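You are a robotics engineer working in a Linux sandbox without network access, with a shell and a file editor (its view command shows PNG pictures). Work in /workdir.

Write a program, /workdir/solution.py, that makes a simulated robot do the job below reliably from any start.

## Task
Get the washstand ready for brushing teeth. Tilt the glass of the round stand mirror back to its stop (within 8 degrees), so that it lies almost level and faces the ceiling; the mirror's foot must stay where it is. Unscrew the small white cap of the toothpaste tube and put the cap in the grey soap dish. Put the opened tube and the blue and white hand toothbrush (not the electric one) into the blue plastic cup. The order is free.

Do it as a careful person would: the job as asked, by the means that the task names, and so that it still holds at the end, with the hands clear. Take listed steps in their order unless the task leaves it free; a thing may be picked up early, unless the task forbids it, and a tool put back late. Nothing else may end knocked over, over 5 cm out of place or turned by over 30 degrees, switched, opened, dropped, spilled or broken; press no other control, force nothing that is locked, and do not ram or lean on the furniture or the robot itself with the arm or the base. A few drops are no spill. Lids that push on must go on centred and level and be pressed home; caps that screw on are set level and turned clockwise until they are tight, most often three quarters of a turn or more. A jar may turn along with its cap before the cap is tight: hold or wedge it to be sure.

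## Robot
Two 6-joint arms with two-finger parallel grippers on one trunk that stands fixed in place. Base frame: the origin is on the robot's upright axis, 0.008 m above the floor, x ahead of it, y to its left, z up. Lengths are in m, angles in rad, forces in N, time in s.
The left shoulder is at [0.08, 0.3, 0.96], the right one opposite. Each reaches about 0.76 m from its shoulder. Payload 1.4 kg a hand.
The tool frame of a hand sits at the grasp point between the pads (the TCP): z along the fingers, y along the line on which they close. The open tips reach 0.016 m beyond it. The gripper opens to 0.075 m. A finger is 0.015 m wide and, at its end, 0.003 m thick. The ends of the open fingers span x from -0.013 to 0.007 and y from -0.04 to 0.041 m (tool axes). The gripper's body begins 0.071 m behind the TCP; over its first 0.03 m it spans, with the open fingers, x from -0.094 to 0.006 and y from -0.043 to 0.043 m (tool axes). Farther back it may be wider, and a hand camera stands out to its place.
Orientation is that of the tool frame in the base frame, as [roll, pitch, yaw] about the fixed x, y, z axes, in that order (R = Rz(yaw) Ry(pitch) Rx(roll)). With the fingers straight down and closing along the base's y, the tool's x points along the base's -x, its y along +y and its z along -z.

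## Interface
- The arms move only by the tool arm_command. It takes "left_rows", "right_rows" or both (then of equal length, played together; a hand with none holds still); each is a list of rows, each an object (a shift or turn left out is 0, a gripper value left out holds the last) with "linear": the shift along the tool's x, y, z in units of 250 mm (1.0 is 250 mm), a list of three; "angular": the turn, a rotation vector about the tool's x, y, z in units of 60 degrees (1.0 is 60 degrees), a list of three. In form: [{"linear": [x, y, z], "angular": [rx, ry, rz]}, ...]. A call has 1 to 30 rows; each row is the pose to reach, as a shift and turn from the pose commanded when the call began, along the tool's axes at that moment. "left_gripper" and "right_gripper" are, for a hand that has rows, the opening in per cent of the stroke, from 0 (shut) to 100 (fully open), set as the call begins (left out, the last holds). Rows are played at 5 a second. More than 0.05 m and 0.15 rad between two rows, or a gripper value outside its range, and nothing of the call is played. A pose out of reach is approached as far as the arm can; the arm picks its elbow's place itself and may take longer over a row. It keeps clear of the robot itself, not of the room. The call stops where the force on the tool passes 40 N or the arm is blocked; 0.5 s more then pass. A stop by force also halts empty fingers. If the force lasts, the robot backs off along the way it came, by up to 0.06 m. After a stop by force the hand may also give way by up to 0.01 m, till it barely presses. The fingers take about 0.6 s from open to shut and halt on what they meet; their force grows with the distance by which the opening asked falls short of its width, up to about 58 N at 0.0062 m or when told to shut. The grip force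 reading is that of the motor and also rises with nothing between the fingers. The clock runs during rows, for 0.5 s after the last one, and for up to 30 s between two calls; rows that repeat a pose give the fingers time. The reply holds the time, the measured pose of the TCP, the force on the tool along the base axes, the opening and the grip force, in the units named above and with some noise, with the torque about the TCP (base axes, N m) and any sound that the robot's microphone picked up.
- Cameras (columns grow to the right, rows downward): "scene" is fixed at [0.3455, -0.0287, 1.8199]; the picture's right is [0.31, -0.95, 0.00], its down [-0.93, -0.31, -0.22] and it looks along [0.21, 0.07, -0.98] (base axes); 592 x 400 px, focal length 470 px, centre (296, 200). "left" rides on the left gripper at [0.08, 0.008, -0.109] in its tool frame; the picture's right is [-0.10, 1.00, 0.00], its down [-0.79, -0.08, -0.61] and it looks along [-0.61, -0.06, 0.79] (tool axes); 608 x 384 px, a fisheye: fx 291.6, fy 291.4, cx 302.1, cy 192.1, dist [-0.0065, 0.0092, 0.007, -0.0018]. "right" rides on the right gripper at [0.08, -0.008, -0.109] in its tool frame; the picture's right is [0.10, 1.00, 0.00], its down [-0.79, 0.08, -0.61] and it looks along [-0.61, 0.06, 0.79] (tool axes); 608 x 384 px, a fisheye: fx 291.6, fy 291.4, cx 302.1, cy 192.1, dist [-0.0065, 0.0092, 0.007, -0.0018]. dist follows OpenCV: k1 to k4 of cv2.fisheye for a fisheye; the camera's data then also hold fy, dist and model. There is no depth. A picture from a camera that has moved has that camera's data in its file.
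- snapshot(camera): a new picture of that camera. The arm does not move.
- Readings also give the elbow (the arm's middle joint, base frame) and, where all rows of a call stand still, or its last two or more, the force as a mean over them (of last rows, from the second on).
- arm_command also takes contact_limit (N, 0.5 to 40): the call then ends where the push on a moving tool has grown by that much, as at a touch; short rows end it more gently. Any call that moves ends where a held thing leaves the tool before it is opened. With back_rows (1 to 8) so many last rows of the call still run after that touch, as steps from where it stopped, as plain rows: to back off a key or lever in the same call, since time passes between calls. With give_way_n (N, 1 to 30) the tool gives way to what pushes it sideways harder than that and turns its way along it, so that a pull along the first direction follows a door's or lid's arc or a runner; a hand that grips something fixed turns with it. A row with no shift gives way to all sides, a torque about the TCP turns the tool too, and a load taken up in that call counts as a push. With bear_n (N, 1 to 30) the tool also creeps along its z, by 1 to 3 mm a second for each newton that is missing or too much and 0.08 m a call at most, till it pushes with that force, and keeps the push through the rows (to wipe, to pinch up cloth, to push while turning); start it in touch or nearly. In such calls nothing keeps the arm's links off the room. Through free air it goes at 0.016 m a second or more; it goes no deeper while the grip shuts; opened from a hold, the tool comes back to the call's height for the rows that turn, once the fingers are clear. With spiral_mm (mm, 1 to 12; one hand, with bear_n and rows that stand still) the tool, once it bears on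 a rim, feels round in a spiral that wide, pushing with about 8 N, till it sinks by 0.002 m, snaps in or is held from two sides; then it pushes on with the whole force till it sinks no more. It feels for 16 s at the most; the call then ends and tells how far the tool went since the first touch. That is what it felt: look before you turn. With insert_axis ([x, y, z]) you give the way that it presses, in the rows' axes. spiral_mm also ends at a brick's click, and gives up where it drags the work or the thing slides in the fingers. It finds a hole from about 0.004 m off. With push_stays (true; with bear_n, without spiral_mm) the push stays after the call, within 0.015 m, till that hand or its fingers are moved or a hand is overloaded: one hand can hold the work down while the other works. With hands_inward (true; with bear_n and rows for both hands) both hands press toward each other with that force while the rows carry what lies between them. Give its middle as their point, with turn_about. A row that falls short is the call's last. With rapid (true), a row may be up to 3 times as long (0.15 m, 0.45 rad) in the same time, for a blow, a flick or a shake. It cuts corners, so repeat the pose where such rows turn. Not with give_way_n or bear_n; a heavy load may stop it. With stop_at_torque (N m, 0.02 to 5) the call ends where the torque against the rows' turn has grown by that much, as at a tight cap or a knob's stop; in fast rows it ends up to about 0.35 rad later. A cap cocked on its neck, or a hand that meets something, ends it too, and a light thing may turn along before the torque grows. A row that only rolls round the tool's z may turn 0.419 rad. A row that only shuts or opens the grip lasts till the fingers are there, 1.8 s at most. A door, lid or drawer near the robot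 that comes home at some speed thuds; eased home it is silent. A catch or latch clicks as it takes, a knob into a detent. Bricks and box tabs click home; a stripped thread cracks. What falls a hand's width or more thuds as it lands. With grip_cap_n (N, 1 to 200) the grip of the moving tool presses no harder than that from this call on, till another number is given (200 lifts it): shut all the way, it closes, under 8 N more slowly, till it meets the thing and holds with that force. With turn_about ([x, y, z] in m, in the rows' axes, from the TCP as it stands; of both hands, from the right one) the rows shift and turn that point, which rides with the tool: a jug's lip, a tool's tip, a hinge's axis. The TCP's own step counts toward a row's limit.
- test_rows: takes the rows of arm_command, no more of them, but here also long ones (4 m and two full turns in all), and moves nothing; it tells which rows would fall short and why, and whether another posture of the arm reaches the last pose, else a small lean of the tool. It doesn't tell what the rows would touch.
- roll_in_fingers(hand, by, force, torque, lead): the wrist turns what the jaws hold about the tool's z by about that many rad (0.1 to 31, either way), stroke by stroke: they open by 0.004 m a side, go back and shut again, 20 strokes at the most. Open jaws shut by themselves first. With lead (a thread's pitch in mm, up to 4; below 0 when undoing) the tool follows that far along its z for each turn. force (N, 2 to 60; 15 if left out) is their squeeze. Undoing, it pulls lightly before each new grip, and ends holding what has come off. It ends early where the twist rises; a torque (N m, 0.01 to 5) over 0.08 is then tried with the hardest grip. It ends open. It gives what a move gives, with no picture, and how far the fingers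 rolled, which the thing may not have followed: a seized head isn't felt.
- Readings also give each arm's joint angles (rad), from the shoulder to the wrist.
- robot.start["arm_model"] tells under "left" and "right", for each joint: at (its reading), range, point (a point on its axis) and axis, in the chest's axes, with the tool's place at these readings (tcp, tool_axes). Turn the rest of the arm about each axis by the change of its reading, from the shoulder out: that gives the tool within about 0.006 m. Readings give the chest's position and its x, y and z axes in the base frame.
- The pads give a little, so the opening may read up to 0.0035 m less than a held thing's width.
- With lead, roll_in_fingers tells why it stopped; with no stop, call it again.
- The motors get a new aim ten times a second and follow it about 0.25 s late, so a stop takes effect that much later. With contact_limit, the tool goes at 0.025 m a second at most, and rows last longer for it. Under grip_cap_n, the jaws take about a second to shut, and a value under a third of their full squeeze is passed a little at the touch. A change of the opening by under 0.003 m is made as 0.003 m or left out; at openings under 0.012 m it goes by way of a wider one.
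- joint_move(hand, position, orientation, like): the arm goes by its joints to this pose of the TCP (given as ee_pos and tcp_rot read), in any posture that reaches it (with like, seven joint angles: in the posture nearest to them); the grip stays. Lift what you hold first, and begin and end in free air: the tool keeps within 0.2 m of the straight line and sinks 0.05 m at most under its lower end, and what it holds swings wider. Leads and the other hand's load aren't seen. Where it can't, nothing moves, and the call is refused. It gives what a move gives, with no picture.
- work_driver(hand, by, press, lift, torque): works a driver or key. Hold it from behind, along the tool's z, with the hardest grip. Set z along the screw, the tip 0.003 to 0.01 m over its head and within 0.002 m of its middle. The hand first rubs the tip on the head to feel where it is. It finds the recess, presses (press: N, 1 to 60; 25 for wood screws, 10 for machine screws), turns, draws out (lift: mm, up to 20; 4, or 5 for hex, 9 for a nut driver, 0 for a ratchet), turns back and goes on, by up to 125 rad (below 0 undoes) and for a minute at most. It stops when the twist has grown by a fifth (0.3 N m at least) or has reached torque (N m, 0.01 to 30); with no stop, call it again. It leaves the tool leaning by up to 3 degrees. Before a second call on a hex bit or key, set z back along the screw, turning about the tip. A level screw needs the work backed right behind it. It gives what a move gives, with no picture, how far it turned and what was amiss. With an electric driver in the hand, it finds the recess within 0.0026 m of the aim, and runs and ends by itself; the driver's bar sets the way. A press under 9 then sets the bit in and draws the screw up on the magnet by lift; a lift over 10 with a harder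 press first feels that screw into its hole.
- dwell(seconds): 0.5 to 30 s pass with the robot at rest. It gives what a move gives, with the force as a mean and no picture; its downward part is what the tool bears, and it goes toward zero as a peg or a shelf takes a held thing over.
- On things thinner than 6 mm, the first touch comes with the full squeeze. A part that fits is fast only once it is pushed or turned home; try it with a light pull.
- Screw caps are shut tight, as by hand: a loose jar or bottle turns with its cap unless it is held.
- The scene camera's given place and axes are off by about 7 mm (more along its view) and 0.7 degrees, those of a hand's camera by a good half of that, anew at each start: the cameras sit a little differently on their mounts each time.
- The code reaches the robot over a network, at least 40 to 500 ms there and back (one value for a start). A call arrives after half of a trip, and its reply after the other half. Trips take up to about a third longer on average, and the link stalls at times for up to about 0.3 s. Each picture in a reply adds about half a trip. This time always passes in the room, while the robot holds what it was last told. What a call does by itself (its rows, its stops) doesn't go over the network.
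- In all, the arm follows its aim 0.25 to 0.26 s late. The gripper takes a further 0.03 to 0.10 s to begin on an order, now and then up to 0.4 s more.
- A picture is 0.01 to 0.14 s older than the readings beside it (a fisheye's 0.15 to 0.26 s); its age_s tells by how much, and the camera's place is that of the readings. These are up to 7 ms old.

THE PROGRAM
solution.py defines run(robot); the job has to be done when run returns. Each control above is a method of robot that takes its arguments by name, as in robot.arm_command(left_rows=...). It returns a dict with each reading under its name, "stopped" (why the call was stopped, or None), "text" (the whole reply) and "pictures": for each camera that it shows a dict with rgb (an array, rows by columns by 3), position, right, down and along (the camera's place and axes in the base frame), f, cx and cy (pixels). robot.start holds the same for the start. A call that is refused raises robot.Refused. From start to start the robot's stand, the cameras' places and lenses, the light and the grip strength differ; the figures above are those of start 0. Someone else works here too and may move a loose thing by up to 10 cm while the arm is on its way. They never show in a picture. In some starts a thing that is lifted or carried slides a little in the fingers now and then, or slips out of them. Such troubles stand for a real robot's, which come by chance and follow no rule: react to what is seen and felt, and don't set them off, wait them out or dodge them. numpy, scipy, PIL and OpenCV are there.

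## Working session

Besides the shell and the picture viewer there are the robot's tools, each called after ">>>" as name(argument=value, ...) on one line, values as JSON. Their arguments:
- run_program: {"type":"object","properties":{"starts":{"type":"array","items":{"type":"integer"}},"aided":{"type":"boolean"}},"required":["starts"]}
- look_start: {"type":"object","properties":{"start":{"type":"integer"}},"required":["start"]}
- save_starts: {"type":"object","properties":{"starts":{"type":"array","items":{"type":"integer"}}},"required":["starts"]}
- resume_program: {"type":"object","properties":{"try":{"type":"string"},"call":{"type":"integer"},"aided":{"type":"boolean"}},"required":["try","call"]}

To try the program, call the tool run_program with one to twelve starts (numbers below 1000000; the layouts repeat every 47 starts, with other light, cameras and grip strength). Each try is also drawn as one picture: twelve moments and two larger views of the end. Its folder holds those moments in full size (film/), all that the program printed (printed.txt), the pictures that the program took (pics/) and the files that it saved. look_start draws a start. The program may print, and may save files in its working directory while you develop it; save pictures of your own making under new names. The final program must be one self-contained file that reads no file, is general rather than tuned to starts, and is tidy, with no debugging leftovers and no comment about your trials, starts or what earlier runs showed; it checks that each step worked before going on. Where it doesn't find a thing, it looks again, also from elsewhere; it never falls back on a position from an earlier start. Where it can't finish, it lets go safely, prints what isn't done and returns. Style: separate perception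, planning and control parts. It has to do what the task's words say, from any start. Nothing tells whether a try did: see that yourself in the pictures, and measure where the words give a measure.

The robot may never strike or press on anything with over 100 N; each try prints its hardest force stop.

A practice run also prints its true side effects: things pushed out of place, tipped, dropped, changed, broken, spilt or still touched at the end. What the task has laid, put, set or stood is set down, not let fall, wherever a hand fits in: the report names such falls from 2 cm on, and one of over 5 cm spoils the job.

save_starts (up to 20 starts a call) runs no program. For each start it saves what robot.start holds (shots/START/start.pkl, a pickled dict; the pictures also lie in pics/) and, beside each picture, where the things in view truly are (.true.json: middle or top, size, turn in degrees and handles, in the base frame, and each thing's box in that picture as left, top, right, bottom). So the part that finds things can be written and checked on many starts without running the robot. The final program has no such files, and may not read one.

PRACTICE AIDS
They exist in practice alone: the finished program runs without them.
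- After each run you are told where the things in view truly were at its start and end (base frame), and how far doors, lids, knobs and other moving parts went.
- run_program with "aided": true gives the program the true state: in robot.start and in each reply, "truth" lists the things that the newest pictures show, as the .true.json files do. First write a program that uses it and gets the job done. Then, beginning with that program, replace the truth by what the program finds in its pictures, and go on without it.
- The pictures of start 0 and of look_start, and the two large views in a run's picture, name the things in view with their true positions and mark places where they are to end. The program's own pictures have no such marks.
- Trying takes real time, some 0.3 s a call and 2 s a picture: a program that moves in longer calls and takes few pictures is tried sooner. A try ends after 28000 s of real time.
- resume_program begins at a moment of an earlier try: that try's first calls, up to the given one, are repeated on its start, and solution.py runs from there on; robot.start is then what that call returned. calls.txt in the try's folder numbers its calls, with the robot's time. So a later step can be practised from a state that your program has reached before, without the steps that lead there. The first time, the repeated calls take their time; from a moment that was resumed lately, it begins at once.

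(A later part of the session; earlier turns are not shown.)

View /workdir/pics/z.png

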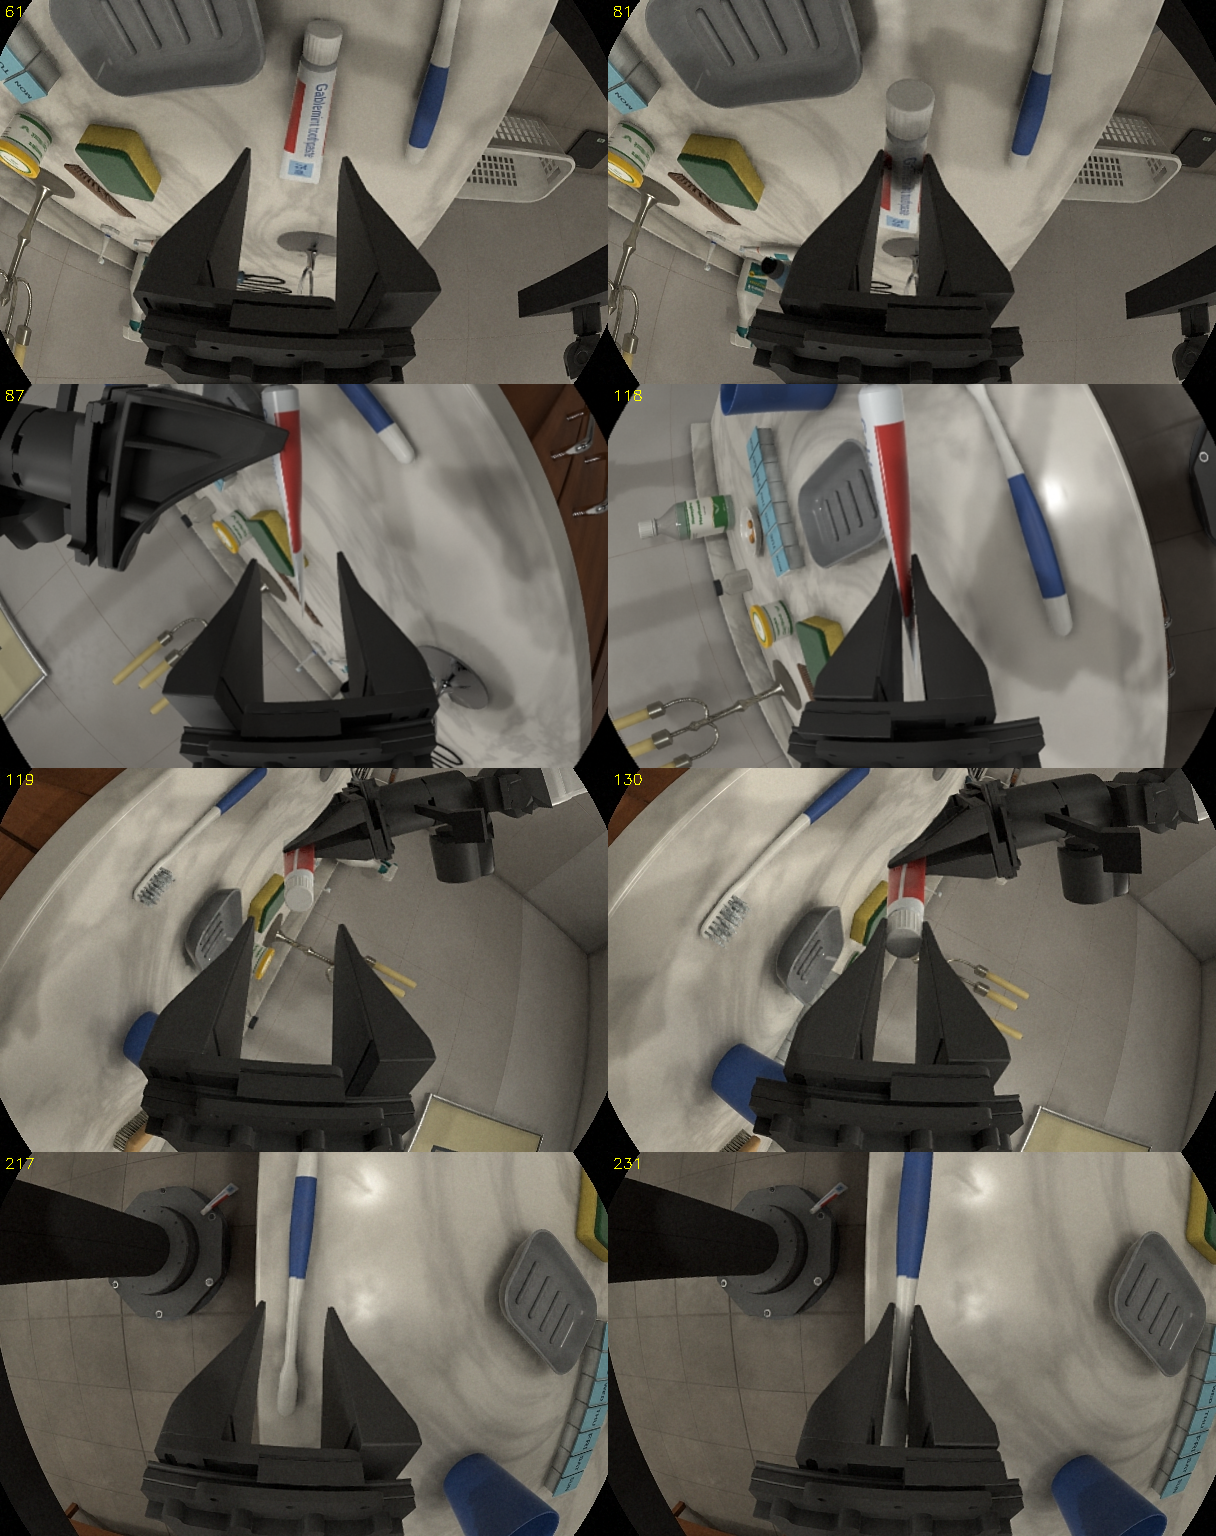

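```bash
cd /workdir && ls . src dev runs && cat build.sh && wc -l src/* && cat src/10_geometry.py src/15_things.py
```

```text
.:
build.sh
dev
pics
runs
shots
solution.py
src
start0

dev:
aik.py
cal5_0.npy
cal5_1.npy
cal5_2.npy
cal5b_0.npy
cal5b_1.npy
cal5b_2.npy
cal5c_0.npy
cal5c_1.npy
cal5c_2.npy
caltrue_0.npy
caltrue_1.npy
caltrue_2.npy
cam.py
common.py
ctl0.py
errfit.py
ex1.py
ex2.py
ex3.py
fake.py
fixmos.py
handerr.py
kin.py
lagchk.py
lib.py
m5_0.pkl
m5_1.pkl
m5_2.pkl
mosaic.npz
mosaic.py
mosaic2.npz
reach.py
reg.py
survey.py
t1.py
t2.py
tc_4.pkl
tc_5_0.pkl
tc_5_1.pkl
tc_5_2.pkl
testcal.py
testcal2.py
testcal3.py
texts.py
tplan.py
track.py
truecam.py
wrap.py

runs:
004_start0
005_start0
005_start1
005_start2
006_start1
007_start0
007_start3
007_start4

src:
10_geometry.py
15_things.py
20_calibration.py
50_planning.py
60_control.py
#!/bin/bash
cd /workdir; cat src/[0-8]*.py "$@" > solution.py; python3 -c "import ast;ast.parse(open('solution.py').read())"
  178 src/10_geometry.py
  119 src/15_things.py
  324 src/20_calibration.py
  248 src/50_planning.py
  164 src/60_control.py
 1033 total
"""Gets a washstand ready for brushing teeth with a two-armed robot.

The file has five parts: geometry, perception, planning, control and the job itself.
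Poses are 4x4 matrices in the base frame; lengths are in m, angles in rad, forces in N.
"""
import itertools

import cv2
import numpy as np
from scipy.optimize import least_squares, minimize
from scipy.spatial.transform import Rotation


class StepFailed(Exception):
    """A step did not have the effect that it was meant to have."""


# ======================================================================================
# Geometry: poses and the arms' kinematics
# ======================================================================================

EX, EY, EZ = np.eye(3)
DEG = np.pi / 180
HANDS = ("left", "right")
SIDE = {"left": 1, "right": -1}
OTHER = {"left": "right", "right": "left"}


def unit(v):
    v = np.asarray(v, float)
    return v / (np.linalg.norm(v, axis=-1, keepdims=True) + 1e-12)


def make_pose(rot, pos):
    rot, pos = np.asarray(rot, float), np.asarray(pos, float)
    pose = np.zeros(np.broadcast_shapes(rot.shape[:-2], pos.shape[:-1]) + (4, 4))
    pose[..., :3, :3], pose[..., :3, 3], pose[..., 3, 3] = rot, pos, 1
    return pose


def shift(vector):
    return make_pose(np.eye(3), vector)


def turn(axis, angle=1.0):
    rotvec = np.asarray(axis, float) * np.asarray(angle, float)[..., None]
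    rot = Rotation.from_rotvec(rotvec.reshape(-1, 3)).as_matrix()
    return make_pose(rot.reshape(rotvec.shape[:-1] + (3, 3)), np.zeros(3))


def nudge(six, about=(0, 0, 0)):
    """The motion that turns by six[3:] about a point and shifts by six[:3]."""
    about = np.asarray(about, float)
    return shift(about + six[:3]) @ turn(six[3:]) @ shift(-about)


def inverse(pose):
    return np.linalg.inv(pose)


def place(pose):
    return pose[..., :3, 3]


def axis(pose, i):
    return pose[..., :3, i]


def apply(pose, points):
    """Points (n, 3) moved by one pose, or by each of many."""
    return np.atleast_2d(points) @ np.swapaxes(pose[..., :3, :3], -1, -2) + pose[..., None, :3, 3]


def difference(a, b):
    """Shift and rotation vector, in base axes, that take pose b to pose a."""
    return np.r_[place(a) - place(b), Rotation.from_matrix(a[:3, :3] @ b[:3, :3].T).as_rotvec()]


def aimed(z, y, pos=(0, 0, 0)):
    """The pose with this z axis whose y axis is nearest to y."""
    z, y = np.broadcast_arrays(unit(z), y)
    x = unit(np.cross(y, z))
    return make_pose(np.stack([x, np.cross(z, x), z], -1), pos)


def heading(angle):
    angle = np.asarray(angle, float)
    return np.stack([np.cos(angle), np.sin(angle), 0 * angle], -1)


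def bearing(vector):
    return np.arctan2(vector[..., 1], vector[..., 0])


def skew(v):
    return np.cross(np.eye(3), np.asarray(v)[..., None, :])


def grid(*values):
    """All combinations of the values, as one flat array for each argument."""
    return [g.ravel() for g in np.meshgrid(*values, indexing="ij")]


ARM_ROOT = {hand: np.array([0.06, 0.3 * SIDE[hand], 0.96]) for hand in HANDS}
SHOULDER_OUT, UPPER_ARM, WRIST_LINK, HAND_LENGTH, FINGER_OFFSET = 0.02, 0.264, 0.0741, 0.1662, 0.044
FOREARM, FOREARM_BEND = np.hypot(0.245, 0.06), np.arctan2(0.06, 0.245)
JOINT_LOW = np.array([-1.6, -0.8, 0.55, -1.35, 0.25, -2.0])
JOINT_HIGH = np.array([1.6, 1.9, 2.8, 1.52, 2.89, 2.0])


def arm_chain(hand, q):
    """The tool's pose and the places of elbow, fourth joint and fifth motor at the joint angles q.

    Both arms count their joints like the right one here.
    """
    q = np.asarray(q, float)
    out, across = heading(q[..., 0]), heading(q[..., 0] + np.pi / 2)
    q2, q3, q4, q5, q6 = (q[..., i, None] for i in range(1, 6))
    shoulder = ARM_ROOT[hand] + SHOULDER_OUT * out
    elbow = shoulder + UPPER_ARM * (np.sin(q2) * out + np.cos(q2) * EZ)
    lean = q2 + q3 - FOREARM_BEND
    fourth = elbow + FOREARM * (np.sin(lean) * out + np.cos(lean) * EZ)
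    pitch = q2 + q3 + q4 - np.pi / 2
    ahead, up = np.cos(pitch) * out - np.sin(pitch) * EZ, np.sin(pitch) * out + np.cos(pitch) * EZ
    wrist = fourth + WRIST_LINK * ahead
    z = np.sin(q5) * ahead + np.cos(q5) * across
    x = -np.cos(q6) * up - np.sin(q6) * np.cross(z, up)
    tool = make_pose(np.stack([x, np.cross(z, x), z], -1), wrist + HAND_LENGTH * z + FINGER_OFFSET * x)
    return tool, elbow, fourth, wrist + 0.05 * up


def arm_angles(hand, tool):
    """Joint angles for a tool pose, and how far the arm could still stretch (below 0: too far)."""
    x, z = axis(tool, 0), axis(tool, 2)
    wrist = place(tool) - HAND_LENGTH * z - FINGER_OFFSET * x - ARM_ROOT[hand]
    q1 = bearing(wrist)
    out, across = heading(q1), heading(q1 + np.pi / 2)
    pitch = np.arctan2(-z[..., 2], (z * out).sum(-1))
    q5 = np.arccos(np.clip((z * across).sum(-1), -1, 1))
    up = np.sin(pitch)[..., None] * out + np.cos(pitch)[..., None] * EZ
    q6 = np.arctan2(-(x * np.cross(z, up)).sum(-1), -(x * up).sum(-1))
    ahead = (wrist * out).sum(-1) - SHOULDER_OUT - WRIST_LINK * np.cos(pitch)
    above = wrist[..., 2] + WRIST_LINK * np.sin(pitch)
    span = np.hypot(ahead, above)
    at_shoulder = np.arccos(np.clip((UPPER_ARM**2 + span**2 - FOREARM**2) / (2 * UPPER_ARM * span), -1, 1))
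    at_elbow = np.arccos(np.clip((UPPER_ARM**2 + FOREARM**2 - span**2) / (2 * UPPER_ARM * FOREARM), -1, 1))
    q2 = np.arctan2(ahead, above) - at_shoulder
    q3 = np.pi - at_elbow + FOREARM_BEND
    return np.stack([q1, q2, q3, pitch + np.pi / 2 - q2 - q3, q5, q6], -1), UPPER_ARM + FOREARM - span


def arm_sag(q):
    """How far gravity bends each joint beyond its reading."""
    q2, q3, q4, q5 = (q[..., i] for i in range(1, 5))
    pitch = q2 + q3 + q4 - np.pi / 2
    upper, fore = UPPER_ARM * np.sin(q2), FOREARM * np.sin(q2 + q3 - FOREARM_BEND)
    hand = (WRIST_LINK + 0.08 * np.sin(q5)) * np.cos(pitch)
    return np.stack([0 * q2, 0.024 * (upper + 0.6 * fore + 0.4 * hand), 0.014 * (fore + 0.7 * hand),
                     0.037 * hand, 0.008 * np.cos(q5) * np.sin(pitch), 0 * q2], -1)


def maximise(score, low, high, count=2000, rounds=5, seed=0, start=None):
    """Random search in a box, narrowing round the best trials. Gives the best trial and its score."""
    rng = np.random.default_rng(seed)
    low, high = np.asarray(low, float), np.asarray(high, float)
    trials = rng.uniform(low, high, (count, len(low)))
    if start is not None:
        trials[0] = start
    scores = score(trials)
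    for k in range(rounds):
        best = np.argsort(-scores)[:max(4, 32 >> k)]
        fresh = trials[rng.choice(best, max(count // 6, 200))]
        steps = rng.normal(size=fresh.shape) * (rng.random(fresh.shape) < 0.6)
        fresh = np.clip(fresh + steps * (high - low) * 0.12 * 0.6**k, low, high)
        trials, scores = np.vstack([trials[best], fresh]), np.r_[scores[best], score(fresh)]
    return trials[scores.argmax()], scores.max()


# ======================================================================================
# Geometry: the shapes of the hands and the things
# ======================================================================================
# Shapes are sets of balls, rows of (x, y, z, radius). The x axis of the tube runs from its crimp
# to its nozzle and its y axis along the crimp; that of the cap from its open end to its top;
# that of the brush from the end of its handle to its head, with the bristles along z.
# Cup, dish and mirror have their origins on the counter; the mirror's glass tilts about y.

TUBE_SHOULDER, TUBE_LENGTH, TUBE_RADIUS, CRIMP_HALF_WIDTH = 0.144, 0.158, 0.0105, 0.0185
CAP_SEAT, CAP_LENGTH, CAP_RADIUS = 0.149, 0.017, 0.009
BRUSH_LENGTH, BRUSH_RADIUS = 0.19, 0.005
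CUP_HEIGHT, CUP_FOOT_RADIUS, CUP_RIM_RADIUS, CUP_FLOOR = 0.1, 0.028, 0.0365, 0.004
DISH_HALF, DISH_CORNER, DISH_HEIGHT, DISH_FLOOR = np.array([0.0625, 0.045]), 0.025, 0.024, 0.008
MIRROR_FOOT_RADIUS, MIRROR_PIVOT, MIRROR_RADIUS, MIRROR_STOP = 0.056, 0.118, 0.07, 80 * DEG
MIRROR_HALF_THICKNESS = 0.005
STROKE, TIP_REACH, PAD_MIDDLE = 0.075, 0.016, -0.002


def tube_section(along):
    """Half width and half thickness of the tube at that distance from its crimp."""
    part = np.clip(np.asarray(along) / TUBE_SHOULDER, 0, 1)
    return CRIMP_HALF_WIDTH + (TUBE_RADIUS - CRIMP_HALF_WIDTH) * part, 0.001 + (TUBE_RADIUS - 0.001) * part**0.6


def tube_balls():
    along, side = grid(np.linspace(0.003, TUBE_SHOULDER - 0.005, 12), [-1, 1])
    width, thickness = tube_section(along)
    body = np.c_[along, side * (width - thickness), 0 * along, thickness]
    return np.vstack([body, [[0.003, 0, 0, 0.003], [0.02, 0, 0, 0.005], [TUBE_LENGTH, 0, 0, 0.011]]])


SHAPES = {"tube": tube_balls(),
          "cap": np.array([[CAP_LENGTH / 2, 0, 0, 0.011]]),
          "brush": np.array([[x, 0, 0, 0.006] for x in np.linspace(0.006, BRUSH_LENGTH - 0.006, 20)]
                            + [[0.175, 0, 0.005, 0.01]])}
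FINGER = np.array([(x, r, z, r) for z, r, xs in (
    (0.014, 0.002, (0.003, -0.006)), (0.004, 0.004, (0.001, -0.008, -0.016)), (-0.008, 0.006, (-0.001, -0.014, -0.027)),
    (-0.022, 0.009, (-0.003, -0.02, -0.038)), (-0.042, 0.016, (-0.009, -0.035, -0.06))) for x in xs])
PALM = np.array([(x, y, -0.068, 0.021) for x in (-0.012, -0.046, -0.08) for y in (-0.044, -0.015, 0.015, 0.044)]
                + [(-0.044, 0, -0.095, 0.035), (-0.044, 0, -0.125, 0.035), (-0.044, 0, -0.166, 0.055),
                   (0.082, 0, -0.116, 0.028), (0.05, 0, -0.12, 0.016), (0.02, 0, -0.12, 0.016)])


def moved_balls(pose, balls):
    centres = apply(pose, balls[:, :3])
    return np.concatenate([centres, np.broadcast_to(balls[:, 3:], centres.shape[:-1] + (1,))], -1)


def finger_balls(tool, width):
    finger = FINGER + [0, width / 2, 0, 0]
    return moved_balls(tool, np.vstack([finger, finger * [1, -1, 1, 1]]))


def limb_balls(hand, tool):
    """The forearm, the wrist, the gripper's body and its camera."""
    _, elbow, fourth, motor = arm_chain(hand, arm_angles(hand, tool)[0])
    centres = np.stack([elbow + part * (fourth - elbow) for part in np.linspace(0, 1, 6)] + [motor], -2)
    forearm = np.concatenate([centres, np.full(centres.shape[:-1] + (1,), 0.052)], -1)
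    return np.concatenate([moved_balls(tool, PALM), forearm], -2)


def arm_balls(hand, tool, width):
    return np.concatenate([finger_balls(tool, width), limb_balls(hand, tool)], -2)


def gap(some, others):
    """The distance between two sets of balls."""
    a, b = some.astype(np.float32), np.swapaxes(others, -1, -2).astype(np.float32)
    square = (a[..., :3]**2).sum(-1, keepdims=True) + (b[..., :3, :]**2).sum(-2, keepdims=True)
    distance = np.sqrt(np.abs(square - 2 * a[..., :3] @ b[..., :3, :]))
    return ((distance - b[..., 3:, :]).min(-1) - a[..., 3]).min(-1)


def dish_outline_distance(xy):
    """How far points in the dish's frame lie outside its rim, seen from above."""
    corner = np.abs(xy) - DISH_HALF + DISH_CORNER
    return np.linalg.norm(np.maximum(corner, 0), axis=-1) + np.minimum(corner.max(-1), 0) - DISH_CORNER


class Washstand:
    """What is known of the counter and the things on it."""

    def __init__(self, counter):
        self.counter = counter
        self.poses = {}
        self.mirror_tilt = 0.0
        self.edge_distances = np.full(MAP_XY.shape[:2], 1, np.float32)

    def _distance(self, name, points):
        local = (points - place(self.poses[name])) @ self.poses[name][:3, :3]
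        radius, height = np.hypot(local[..., 0], local[..., 1]), local[..., 2]
        if name == "cup":
            wall = np.interp(height, [0, CUP_HEIGHT], [CUP_FOOT_RADIUS, CUP_RIM_RADIUS]) - 0.001
            return np.hypot(radius - wall, np.maximum(height - CUP_HEIGHT, 0)) - 0.001
        if name == "dish":
            outside = dish_outline_distance(local[..., :2]) + 0.004
            return np.hypot(outside, np.maximum(height - DISH_HEIGHT + 0.004, 0)) - 0.004
        above = height - MIRROR_PIVOT - 0.01 - MIRROR_RADIUS * np.cos(self.mirror_tilt)
        return np.maximum(radius - MIRROR_RADIUS - 0.012, above)

    def clearance(self, balls, skip=()):
        """The distance of the balls from the counter and from all things but those to skip."""
        gaps = [np.ones(balls.shape[:-2])]
        if "counter" not in skip:
            gaps.append((balls[..., 2] - balls[..., 3]).min(-1) - self.counter)
        for name in set(self.poses) - set(skip):
            if name in SHAPES:
                gaps.append(gap(balls, moved_balls(self.poses[name], SHAPES[name])))
            else:
                gaps.append((self._distance(name, balls[..., :3]) - balls[..., 3]).min(-1))
        return np.min(gaps, 0)

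    def inside_edge(self, points):
        """How far points lie inside the counter's edge, seen from above."""
        cells = np.rint((points[..., :2] - MAP_XY[0, 0]) / MAP_STEP).astype(int)
        cells = np.clip(cells, 0, np.array(MAP_XY.shape[:2]) - 1)
        return self.edge_distances[cells[..., 0], cells[..., 1]]
```

```bash
cd /workdir && cat src/20_calibration.py; ls src; cat src/0*
```

```text
# ======================================================================================
# Perception: cameras, and what the counter's veins tell about their true places
# ======================================================================================

def blur(image, sigma):
    return cv2.GaussianBlur(image, (0, 0), sigma)


def sample(image, pixels, mode=cv2.INTER_LINEAR):
    """The image's values at pixel positions (..., 2); 0 outside."""
    pixels = np.asarray(pixels, np.float32)
    flat = np.ascontiguousarray(pixels.reshape(-1, pixels.shape[-2], 2))
    return cv2.remap(image, flat, None, mode).reshape(pixels.shape[:-1] + image.shape[2:])


class View:
    """One picture, with its lens, the pose of its camera and the angles q of the arm that bears it."""

    def __init__(self, camera, picture):
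        self.camera, self.q = camera, None
        self.rgb = np.asarray(picture["rgb"], np.uint8)
        axes = np.c_[picture["right"], picture["down"], picture["along"]]
        self.read_pose = make_pose(Rotation.from_matrix(axes).as_matrix(), picture["position"])
        self.pose = self.read_pose
        self.focal = np.array([picture["f"], picture.get("fy", picture["f"])], float)
        self.centre = np.array([picture["cx"], picture["cy"]], float)
        self.fisheye = np.asarray(picture["dist"], float) if picture.get("model") == "fisheye" else None

    def _stretch(self, angle):
        return np.polyval(np.r_[self.fisheye[::-1], 1], angle**2)

    def project(self, points):
        local = (np.asarray(points) - place(self.pose)) @ self.pose[:3, :3]
        if self.fisheye is None:
            return local[..., :2] / np.maximum(local[..., 2:], 1e-3) * self.focal + self.centre
        radius = np.hypot(local[..., :1], local[..., 1:2]) + 1e-12
        angle = np.arctan2(radius, local[..., 2:])
        return local[..., :2] * (angle * self._stretch(angle) / radius) * self.focal + self.centre

    def local_rays(self, pixels):
        flat = (np.asarray(pixels, float) - self.centre) / self.focal
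        if self.fisheye is None:
            return unit(np.concatenate([flat, np.ones_like(flat[..., :1])], -1))
        angle = radius = np.linalg.norm(flat, axis=-1, keepdims=True)
        for _ in range(6):
            angle = radius / self._stretch(angle)
        return np.concatenate([unit(flat) * np.sin(angle), np.cos(angle)], -1)


def hit_level(camera_pose, local_rays, height):
    """Where rays meet a level plane, and how x and y there follow a small motion of the camera."""
    rays = local_rays @ camera_pose[:3, :3].T
    reach = rays * (height - camera_pose[2, 3]) / rays[:, 2:]
    slide = np.concatenate([np.broadcast_to(np.eye(2), (len(rays), 2, 2)), -(rays[:, :2] / rays[:, 2:])[..., None]], -1)
    return place(camera_pose) + reach, np.concatenate([slide, -slide @ skew(reach)], -1)


MAP_STEP = 0.002
MAP_XY = np.stack(np.meshgrid(np.arange(0.25, 1.1, MAP_STEP), np.arange(-0.7, 0.7, MAP_STEP), indexing="ij"), -1)


def map_points(height):
    """A level grid over all that the arms can reach or see well."""
    return np.dstack([MAP_XY, np.full(MAP_XY.shape[:2], height)])


def bare_stone(view):
    """Mask of the pixels that are bright and without colour, like the bare counter."""
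    colour = blur(view.rgb.astype(np.float32), 1.0)
    grey = colour.mean(-1)
    bright = np.percentile(grey, 80)
    colour /= np.median(colour[grey >= 0.9 * bright], 0) + 1e-3
    saturation = np.ptp(colour, axis=-1) / (colour.mean(-1) + 0.02)
    mask = (grey > 0.6 * bright) & (saturation < 0.13) & (view.rgb.min(-1) < 250)
    size = 3 if view.fisheye is None else 7
    return cv2.erode(mask.astype(np.uint8), np.ones((size, size)), borderValue=0)


class VeinMatcher:
    """Finds points of the counter that a hand's picture and the scene picture both show."""

    COARSE = dict(fine=1.5, wide=6.0, half=14, stride=12)
    FINE = dict(fine=0.8, wide=4.0, half=10, stride=9)

    def __init__(self, scene, view, height):
        self.scene, self.view, self.height = scene, view, height
        self.points = map_points(height)
        self.layers = {v: (blur(np.log1p(v.rgb.mean(-1, dtype=np.float32)), sigma), bare_stone(v))
                       for v, sigma in ((scene, 0.3), (view, 1.0))}

    def _veins(self, view, fine, wide):
        shade, mask = self.layers[view]
        pixels = view.project(self.points)
        mask = sample(mask, pixels, cv2.INTER_NEAREST).astype(np.float32)
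        mask *= np.linalg.norm(self.points - place(view.pose), axis=-1) < 3.2 * (view.pose[2, 3] - self.height)
        shade = sample(shade, pixels) * mask
        band = blur(shade, fine) / (blur(mask, fine) + 1e-4) - blur(shade, wide) / (blur(mask, wide) + 1e-4)
        return np.tanh(band * mask / 0.025), mask

    def _correlate(self, search, fine, wide, half, stride):
        """Patch centres, and each patch's likeness to the scene picture at shifts up to `search` cells."""
        known, known_mask = self._veins(self.scene, fine, wide)
        seen, seen_mask = self._veins(self.view, fine, wide)
        cover = cv2.blur(known_mask * seen_mask, (2 * half + 1,) * 2)
        rim = half + search
        cells = [(i, j) for i in range(rim, seen.shape[0] - rim, stride)
                 for j in range(rim, seen.shape[1] - rim, stride) if cover[i, j] > 0.55]
        if len(cells) < 25:
            raise StepFailed("too little of the counter is in view")
        likeness = [cv2.matchTemplate(known[i - rim:i + rim + 1, j - rim:j + rim + 1],
                                      seen[i - half:i + half + 1, j - half:j + half + 1], cv2.TM_CCORR_NORMED)
                    for i, j in cells]
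        return self.points[tuple(np.transpose(cells))], np.array(likeness)

    def _local_rays(self, view, points):
        return unit(apply(inverse(view.pose), points))

    def _follow(self, centres):
        return hit_level(self.view.pose, self._local_rays(self.view, centres), self.height)[1] / MAP_STEP

    def _search_pose(self, search, spread):
        """Moves the hand's camera to where all patches together agree best with the scene picture."""
        centres, likeness = self._correlate(search, **self.COARSE)
        votes, follow = np.maximum(likeness, 0)**2, self._follow(centres).reshape(-1, 6)
        rng = np.random.default_rng(0)
        best, cover = np.zeros(6), spread
        for count in (6000, 1000, 1000, 1000, 1000):
            trials = np.vstack([best, rng.multivariate_normal(best, cover, count)])
            cells = np.rint(trials @ follow.T).astype(int).reshape(len(trials), -1, 2)
            inside = (np.abs(cells) <= search).all(-1)
            cells = np.clip(cells + search, 0, 2 * search)
            score = (votes[np.arange(len(centres)), cells[..., 0], cells[..., 1]] * inside).sum(1)
            leaders = trials[np.argsort(-score)[:25]]
            best, cover = leaders[0], np.cov(leaders.T) + 4e-4 * spread
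        self.view.pose = nudge(best, place(self.view.pose)) @ self.view.pose

    def _peaks(self, search):
        """Centres of well-matched patches, their shifts (cells) and weights that say how sharp those are."""
        centres, likeness = self._correlate(search, **self.FINE)
        inner = likeness[:, 1:-1, 1:-1].reshape(len(centres), -1)
        rows, columns = np.add(np.unravel_index(inner.argmax(1), (2 * search - 1,) * 2), 1)

        def at(i, j):
            return likeness[np.arange(len(centres)), rows + i, columns + j]

        slope = np.stack([at(1, 0) - at(-1, 0), at(0, 1) - at(0, -1)], -1) / 2
        mixed = (at(1, 1) + at(-1, -1) - at(1, -1) - at(-1, 1)) / 4
        curve = np.stack([at(1, 0) + at(-1, 0) - 2 * at(0, 0), mixed, mixed, at(0, 1) + at(0, -1) - 2 * at(0, 0)], -1)
        sharp, ways = np.linalg.eigh(-curve.reshape(-1, 2, 2))
        sharp = np.maximum(sharp, 0.01)
        rest = np.clip(np.einsum("kij,ki->kj", ways, slope) / sharp, -1, 1)
        shifts = np.stack([rows, columns], -1) - search + np.einsum("kij,kj->ki", ways, rest)
        weights = np.sqrt(12 * sharp / (1.05 - at(0, 0))[:, None])[..., None] * ways.transpose(0, 2, 1)
        good = at(0, 0) > 0.45
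        return centres[good], shifts[good], weights[good], len(centres)

    def pairs(self, spread):
        """Rays of both cameras to the same points, with weights; spread is the covariance of the pose."""
        self._search_pose(26, spread)
        self._search_pose(8, spread / 9)
        for search in (4, 3):
            centres, shifts, weights, tried = self._peaks(search)
            hand_rays = self._local_rays(self.view, centres)
            design, wanted = weights @ self._follow(centres), np.einsum("kij,kj->ki", weights, shifts)
            motion = np.zeros(6)
            for tolerance in (16, 16, 8, 4, 4, 4):
                trust = 1 / (1 + ((wanted - design @ motion)**2).sum(1) / tolerance)
                motion = np.linalg.solve(np.einsum("k,kij,kil->jl", trust, design, design) + inverse(spread),
                                         np.einsum("k,kij,ki->j", trust, design, wanted))
            self.view.pose = nudge(motion, place(self.view.pose)) @ self.view.pose
        good = trust > 0.4
        if good.sum() < max(30, 0.25 * tried):
            raise StepFailed("the counter's veins do not match")
        scene_rays = self._local_rays(self.scene, centres + MAP_STEP * np.c_[shifts, np.zeros(len(shifts))])
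        return hand_rays[good], scene_rays[good], (weights * np.sqrt(trust / 6)[:, None, None] / MAP_STEP)[good]


def find_fingertips(views, expected):
    """Pixels of the two open fingertips: they stay dark while the counter passes behind them."""
    grey = np.sort([v.rgb.mean(-1, dtype=np.float32) for v in views], axis=0)[(2 * len(views)) // 3]
    tips = []
    for near in expected:
        zoom, half = 4, 26
        patch = cv2.getRectSubPix(grey, (2 * half + 1,) * 2, tuple(map(float, near)))
        patch = cv2.resize(patch, None, fx=zoom, fy=zoom, interpolation=cv2.INTER_CUBIC)
        dark = (patch < (np.median(patch) + patch.min()) / 2).astype(np.uint8)
        count, labels, stats, _ = cv2.connectedComponentsWithStats(dark)
        if count < 2:
            return None
        rows, columns = np.nonzero(labels == 1 + stats[1:, cv2.CC_STAT_AREA].argmax())
        if rows.min() == 0 or rows.max() < len(patch) - 1:
            return None
        tip = np.array([columns[rows < rows.min() + 3 * zoom].mean(), rows.min()])
        tips.append(near - half + (tip + 0.5) / zoom - 0.5)
    return np.array(tips)


class Calibration:
    """The true places of arms, cameras and counter, which the readings give only roughly.

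    The unknowns are the scene camera's misplacement, the counter's height and, for each arm,
    the misplacement of its root, the offsets of its joints and the misplacement of its camera.
    """

    SCENE, HEIGHT = slice(0, 6), 6
    ARM = {"left": slice(7, 25), "right": slice(25, 43)}
    ARM_DOUBT = np.r_[[0.02] * 3, 0.006, 0.014, 0.006, [0.01] * 3, 0.07, 0.05, 0.07, [0.003] * 3, [0.006] * 3]
    DOUBT = np.r_[0.007, 0.007, 0.012, [0.01] * 3, 0.02, ARM_DOUBT, ARM_DOUBT]
    POSE_NOISE = np.r_[[0.0005] * 3, [0.0015] * 3]
    START_DOUBT = 0.002
    USUAL_COUNTER_HEIGHT = 0.78
    OPEN_TIPS = np.array([[0.005, -0.0397, 0.016], [0.005, 0.0397, 0.016]])

    def __init__(self, start_tools, start_views):
        self.start_tools, self.scene = start_tools, start_views["scene"]
        self.read_mounts = {hand: inverse(start_tools[hand]) @ start_views[hand].read_pose for hand in HANDS}
        self.errors = np.zeros(len(self.DOUBT))
        self.covariance = np.diag(self.DOUBT**2)
        self.matches, self.tip_rays = [], {}

    @property
    def counter(self):
        return self.USUAL_COUNTER_HEIGHT + self.errors[self.HEIGHT]

    def _arm(self, hand):
        root, offsets, mount = self.errors[self.ARM[hand]].reshape(3, 6)
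        return nudge(root, ARM_ROOT[hand]), offsets, mount

    def mount(self, hand):
        return self.read_mounts[hand] @ nudge(self._arm(hand)[2])

    def tool(self, hand, q):
        """Where the tool truly is when the joints read q."""
        root, offsets, _ = self._arm(hand)
        return root @ arm_chain(hand, q + offsets + arm_sag(q))[0]

    def angles(self, hand, tool):
        """Like arm_angles, but the readings at which the tool truly has this pose."""
        root, offsets, _ = self._arm(hand)
        q, slack = arm_angles(hand, inverse(root) @ tool)
        return q - offsets - arm_sag(q - offsets), slack

    def camera(self, view):
        if view.camera == "scene":
            return nudge(self.errors[self.SCENE], place(view.read_pose)) @ view.read_pose
        return self.tool(view.camera, view.q) @ self.mount(view.camera)

    def _slopes(self, change, part):
        """Derivatives of change(), which is 0 at the present errors, by the errors in `part`."""
        columns = {}
        for i in range(part.start, part.stop):
            self.errors[i] += 1e-5
            columns[i] = change() / 1e-5
            self.errors[i] -= 1e-5
        blank = 0 * columns[part.start]
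        return np.stack([columns.get(i, blank) for i in range(len(self.errors))], -1)

    def _camera_slopes(self, view):
        pose = self.camera(view)
        part = self.SCENE if view.camera == "scene" else self.ARM[view.camera]
        slopes = self._slopes(lambda: difference(self.camera(view), pose), part)
        slopes[2, self.HEIGHT] = -1
        return pose, slopes

    def add_view(self, scene, view):
        """Learns from one picture of the counter by a hand's camera; False if it is of no use."""
        scene.pose = self.camera(scene)
        view.pose, slopes = self._camera_slopes(view)
        loose = 0.004 if self.matches else 0.012
        spread = slopes @ self.covariance @ slopes.T + np.diag(np.r_[[loose] * 3, [0.01] * 3]**2)
        try:
            self.matches.append((view, *VeinMatcher(scene, view, self.counter).pairs(spread)))
        except StepFailed:
            return False
        self._solve(2)
        return True

    def add_fingertips(self, views):
        """Ties a hand's camera to its fingers, from pictures taken with the hand fully open."""
        hand, view = views[0].camera, views[0]
        expected = view.project(apply(view.pose @ inverse(self.mount(hand)), self.OPEN_TIPS))
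        tips = find_fingertips(views, expected)
        if tips is not None and np.abs(np.diff(tips - expected, axis=0)).max() < 7:
            self.tip_rays[hand] = view.local_rays(tips)
            self._solve(2)

    def view_count(self, hand):
        return sum(match[0].camera == hand for match in self.matches)

    def _anchor_miss(self, hand):
        """How far the TCP at the start is from its reading, and the fingertips from where they are seen."""
        start = self.start_tools[hand]
        miss = (place(self.tool(hand, arm_angles(hand, start)[0])) - place(start)) / self.START_DOUBT
        if hand not in self.tip_rays:
            return miss
        tip_rays = unit(apply(inverse(self.mount(hand)), self.OPEN_TIPS))
        return np.r_[miss, (tip_rays - self.tip_rays[hand]).ravel() / 0.003]

    def _solve(self, rounds):
        for _ in range(rounds):
            normal, pull = np.diag(self.DOUBT**-2), -self.errors / self.DOUBT**2
            scene_pose, scene_slopes = self._camera_slopes(self.scene)
            for view, hand_rays, scene_rays, weights in self.matches:
                pose, slopes = self._camera_slopes(view)
                by_hand, follow = hit_level(pose, hand_rays, self.counter)
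                by_scene, scene_follow = hit_level(scene_pose, scene_rays, self.counter)
                miss = np.einsum("kij,kj->ki", weights, (by_hand - by_scene)[:, :2]).ravel()
                own = (weights @ follow).reshape(-1, 6)
                design = own @ slopes - (weights @ scene_follow).reshape(-1, 6) @ scene_slopes
                # Misses count relative to the scene camera's height, so that shrinking all gains nothing.
                design -= np.outer(miss, scene_slopes[2]) / (scene_pose[2, 3] - self.counter)
                # Each picture's pose also has a small error of its own, which is eliminated here.
                excused = own @ np.linalg.solve(own.T @ own + np.diag(self.POSE_NOISE**-2), own.T @ design)
                normal += (design - excused).T @ design
                pull -= (design - excused).T @ miss
            for hand in HANDS:
                miss = self._anchor_miss(hand)
                design = self._slopes(lambda: self._anchor_miss(hand) - miss, self.ARM[hand])
                normal += design.T @ design
                pull -= design.T @ miss
            self.covariance = inverse(normal)
            self.errors += self.covariance @ pull


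10_geometry.py
15_things.py
20_calibration.py
50_planning.py
60_control.pycat: 'src/0*': No such file or directory
```

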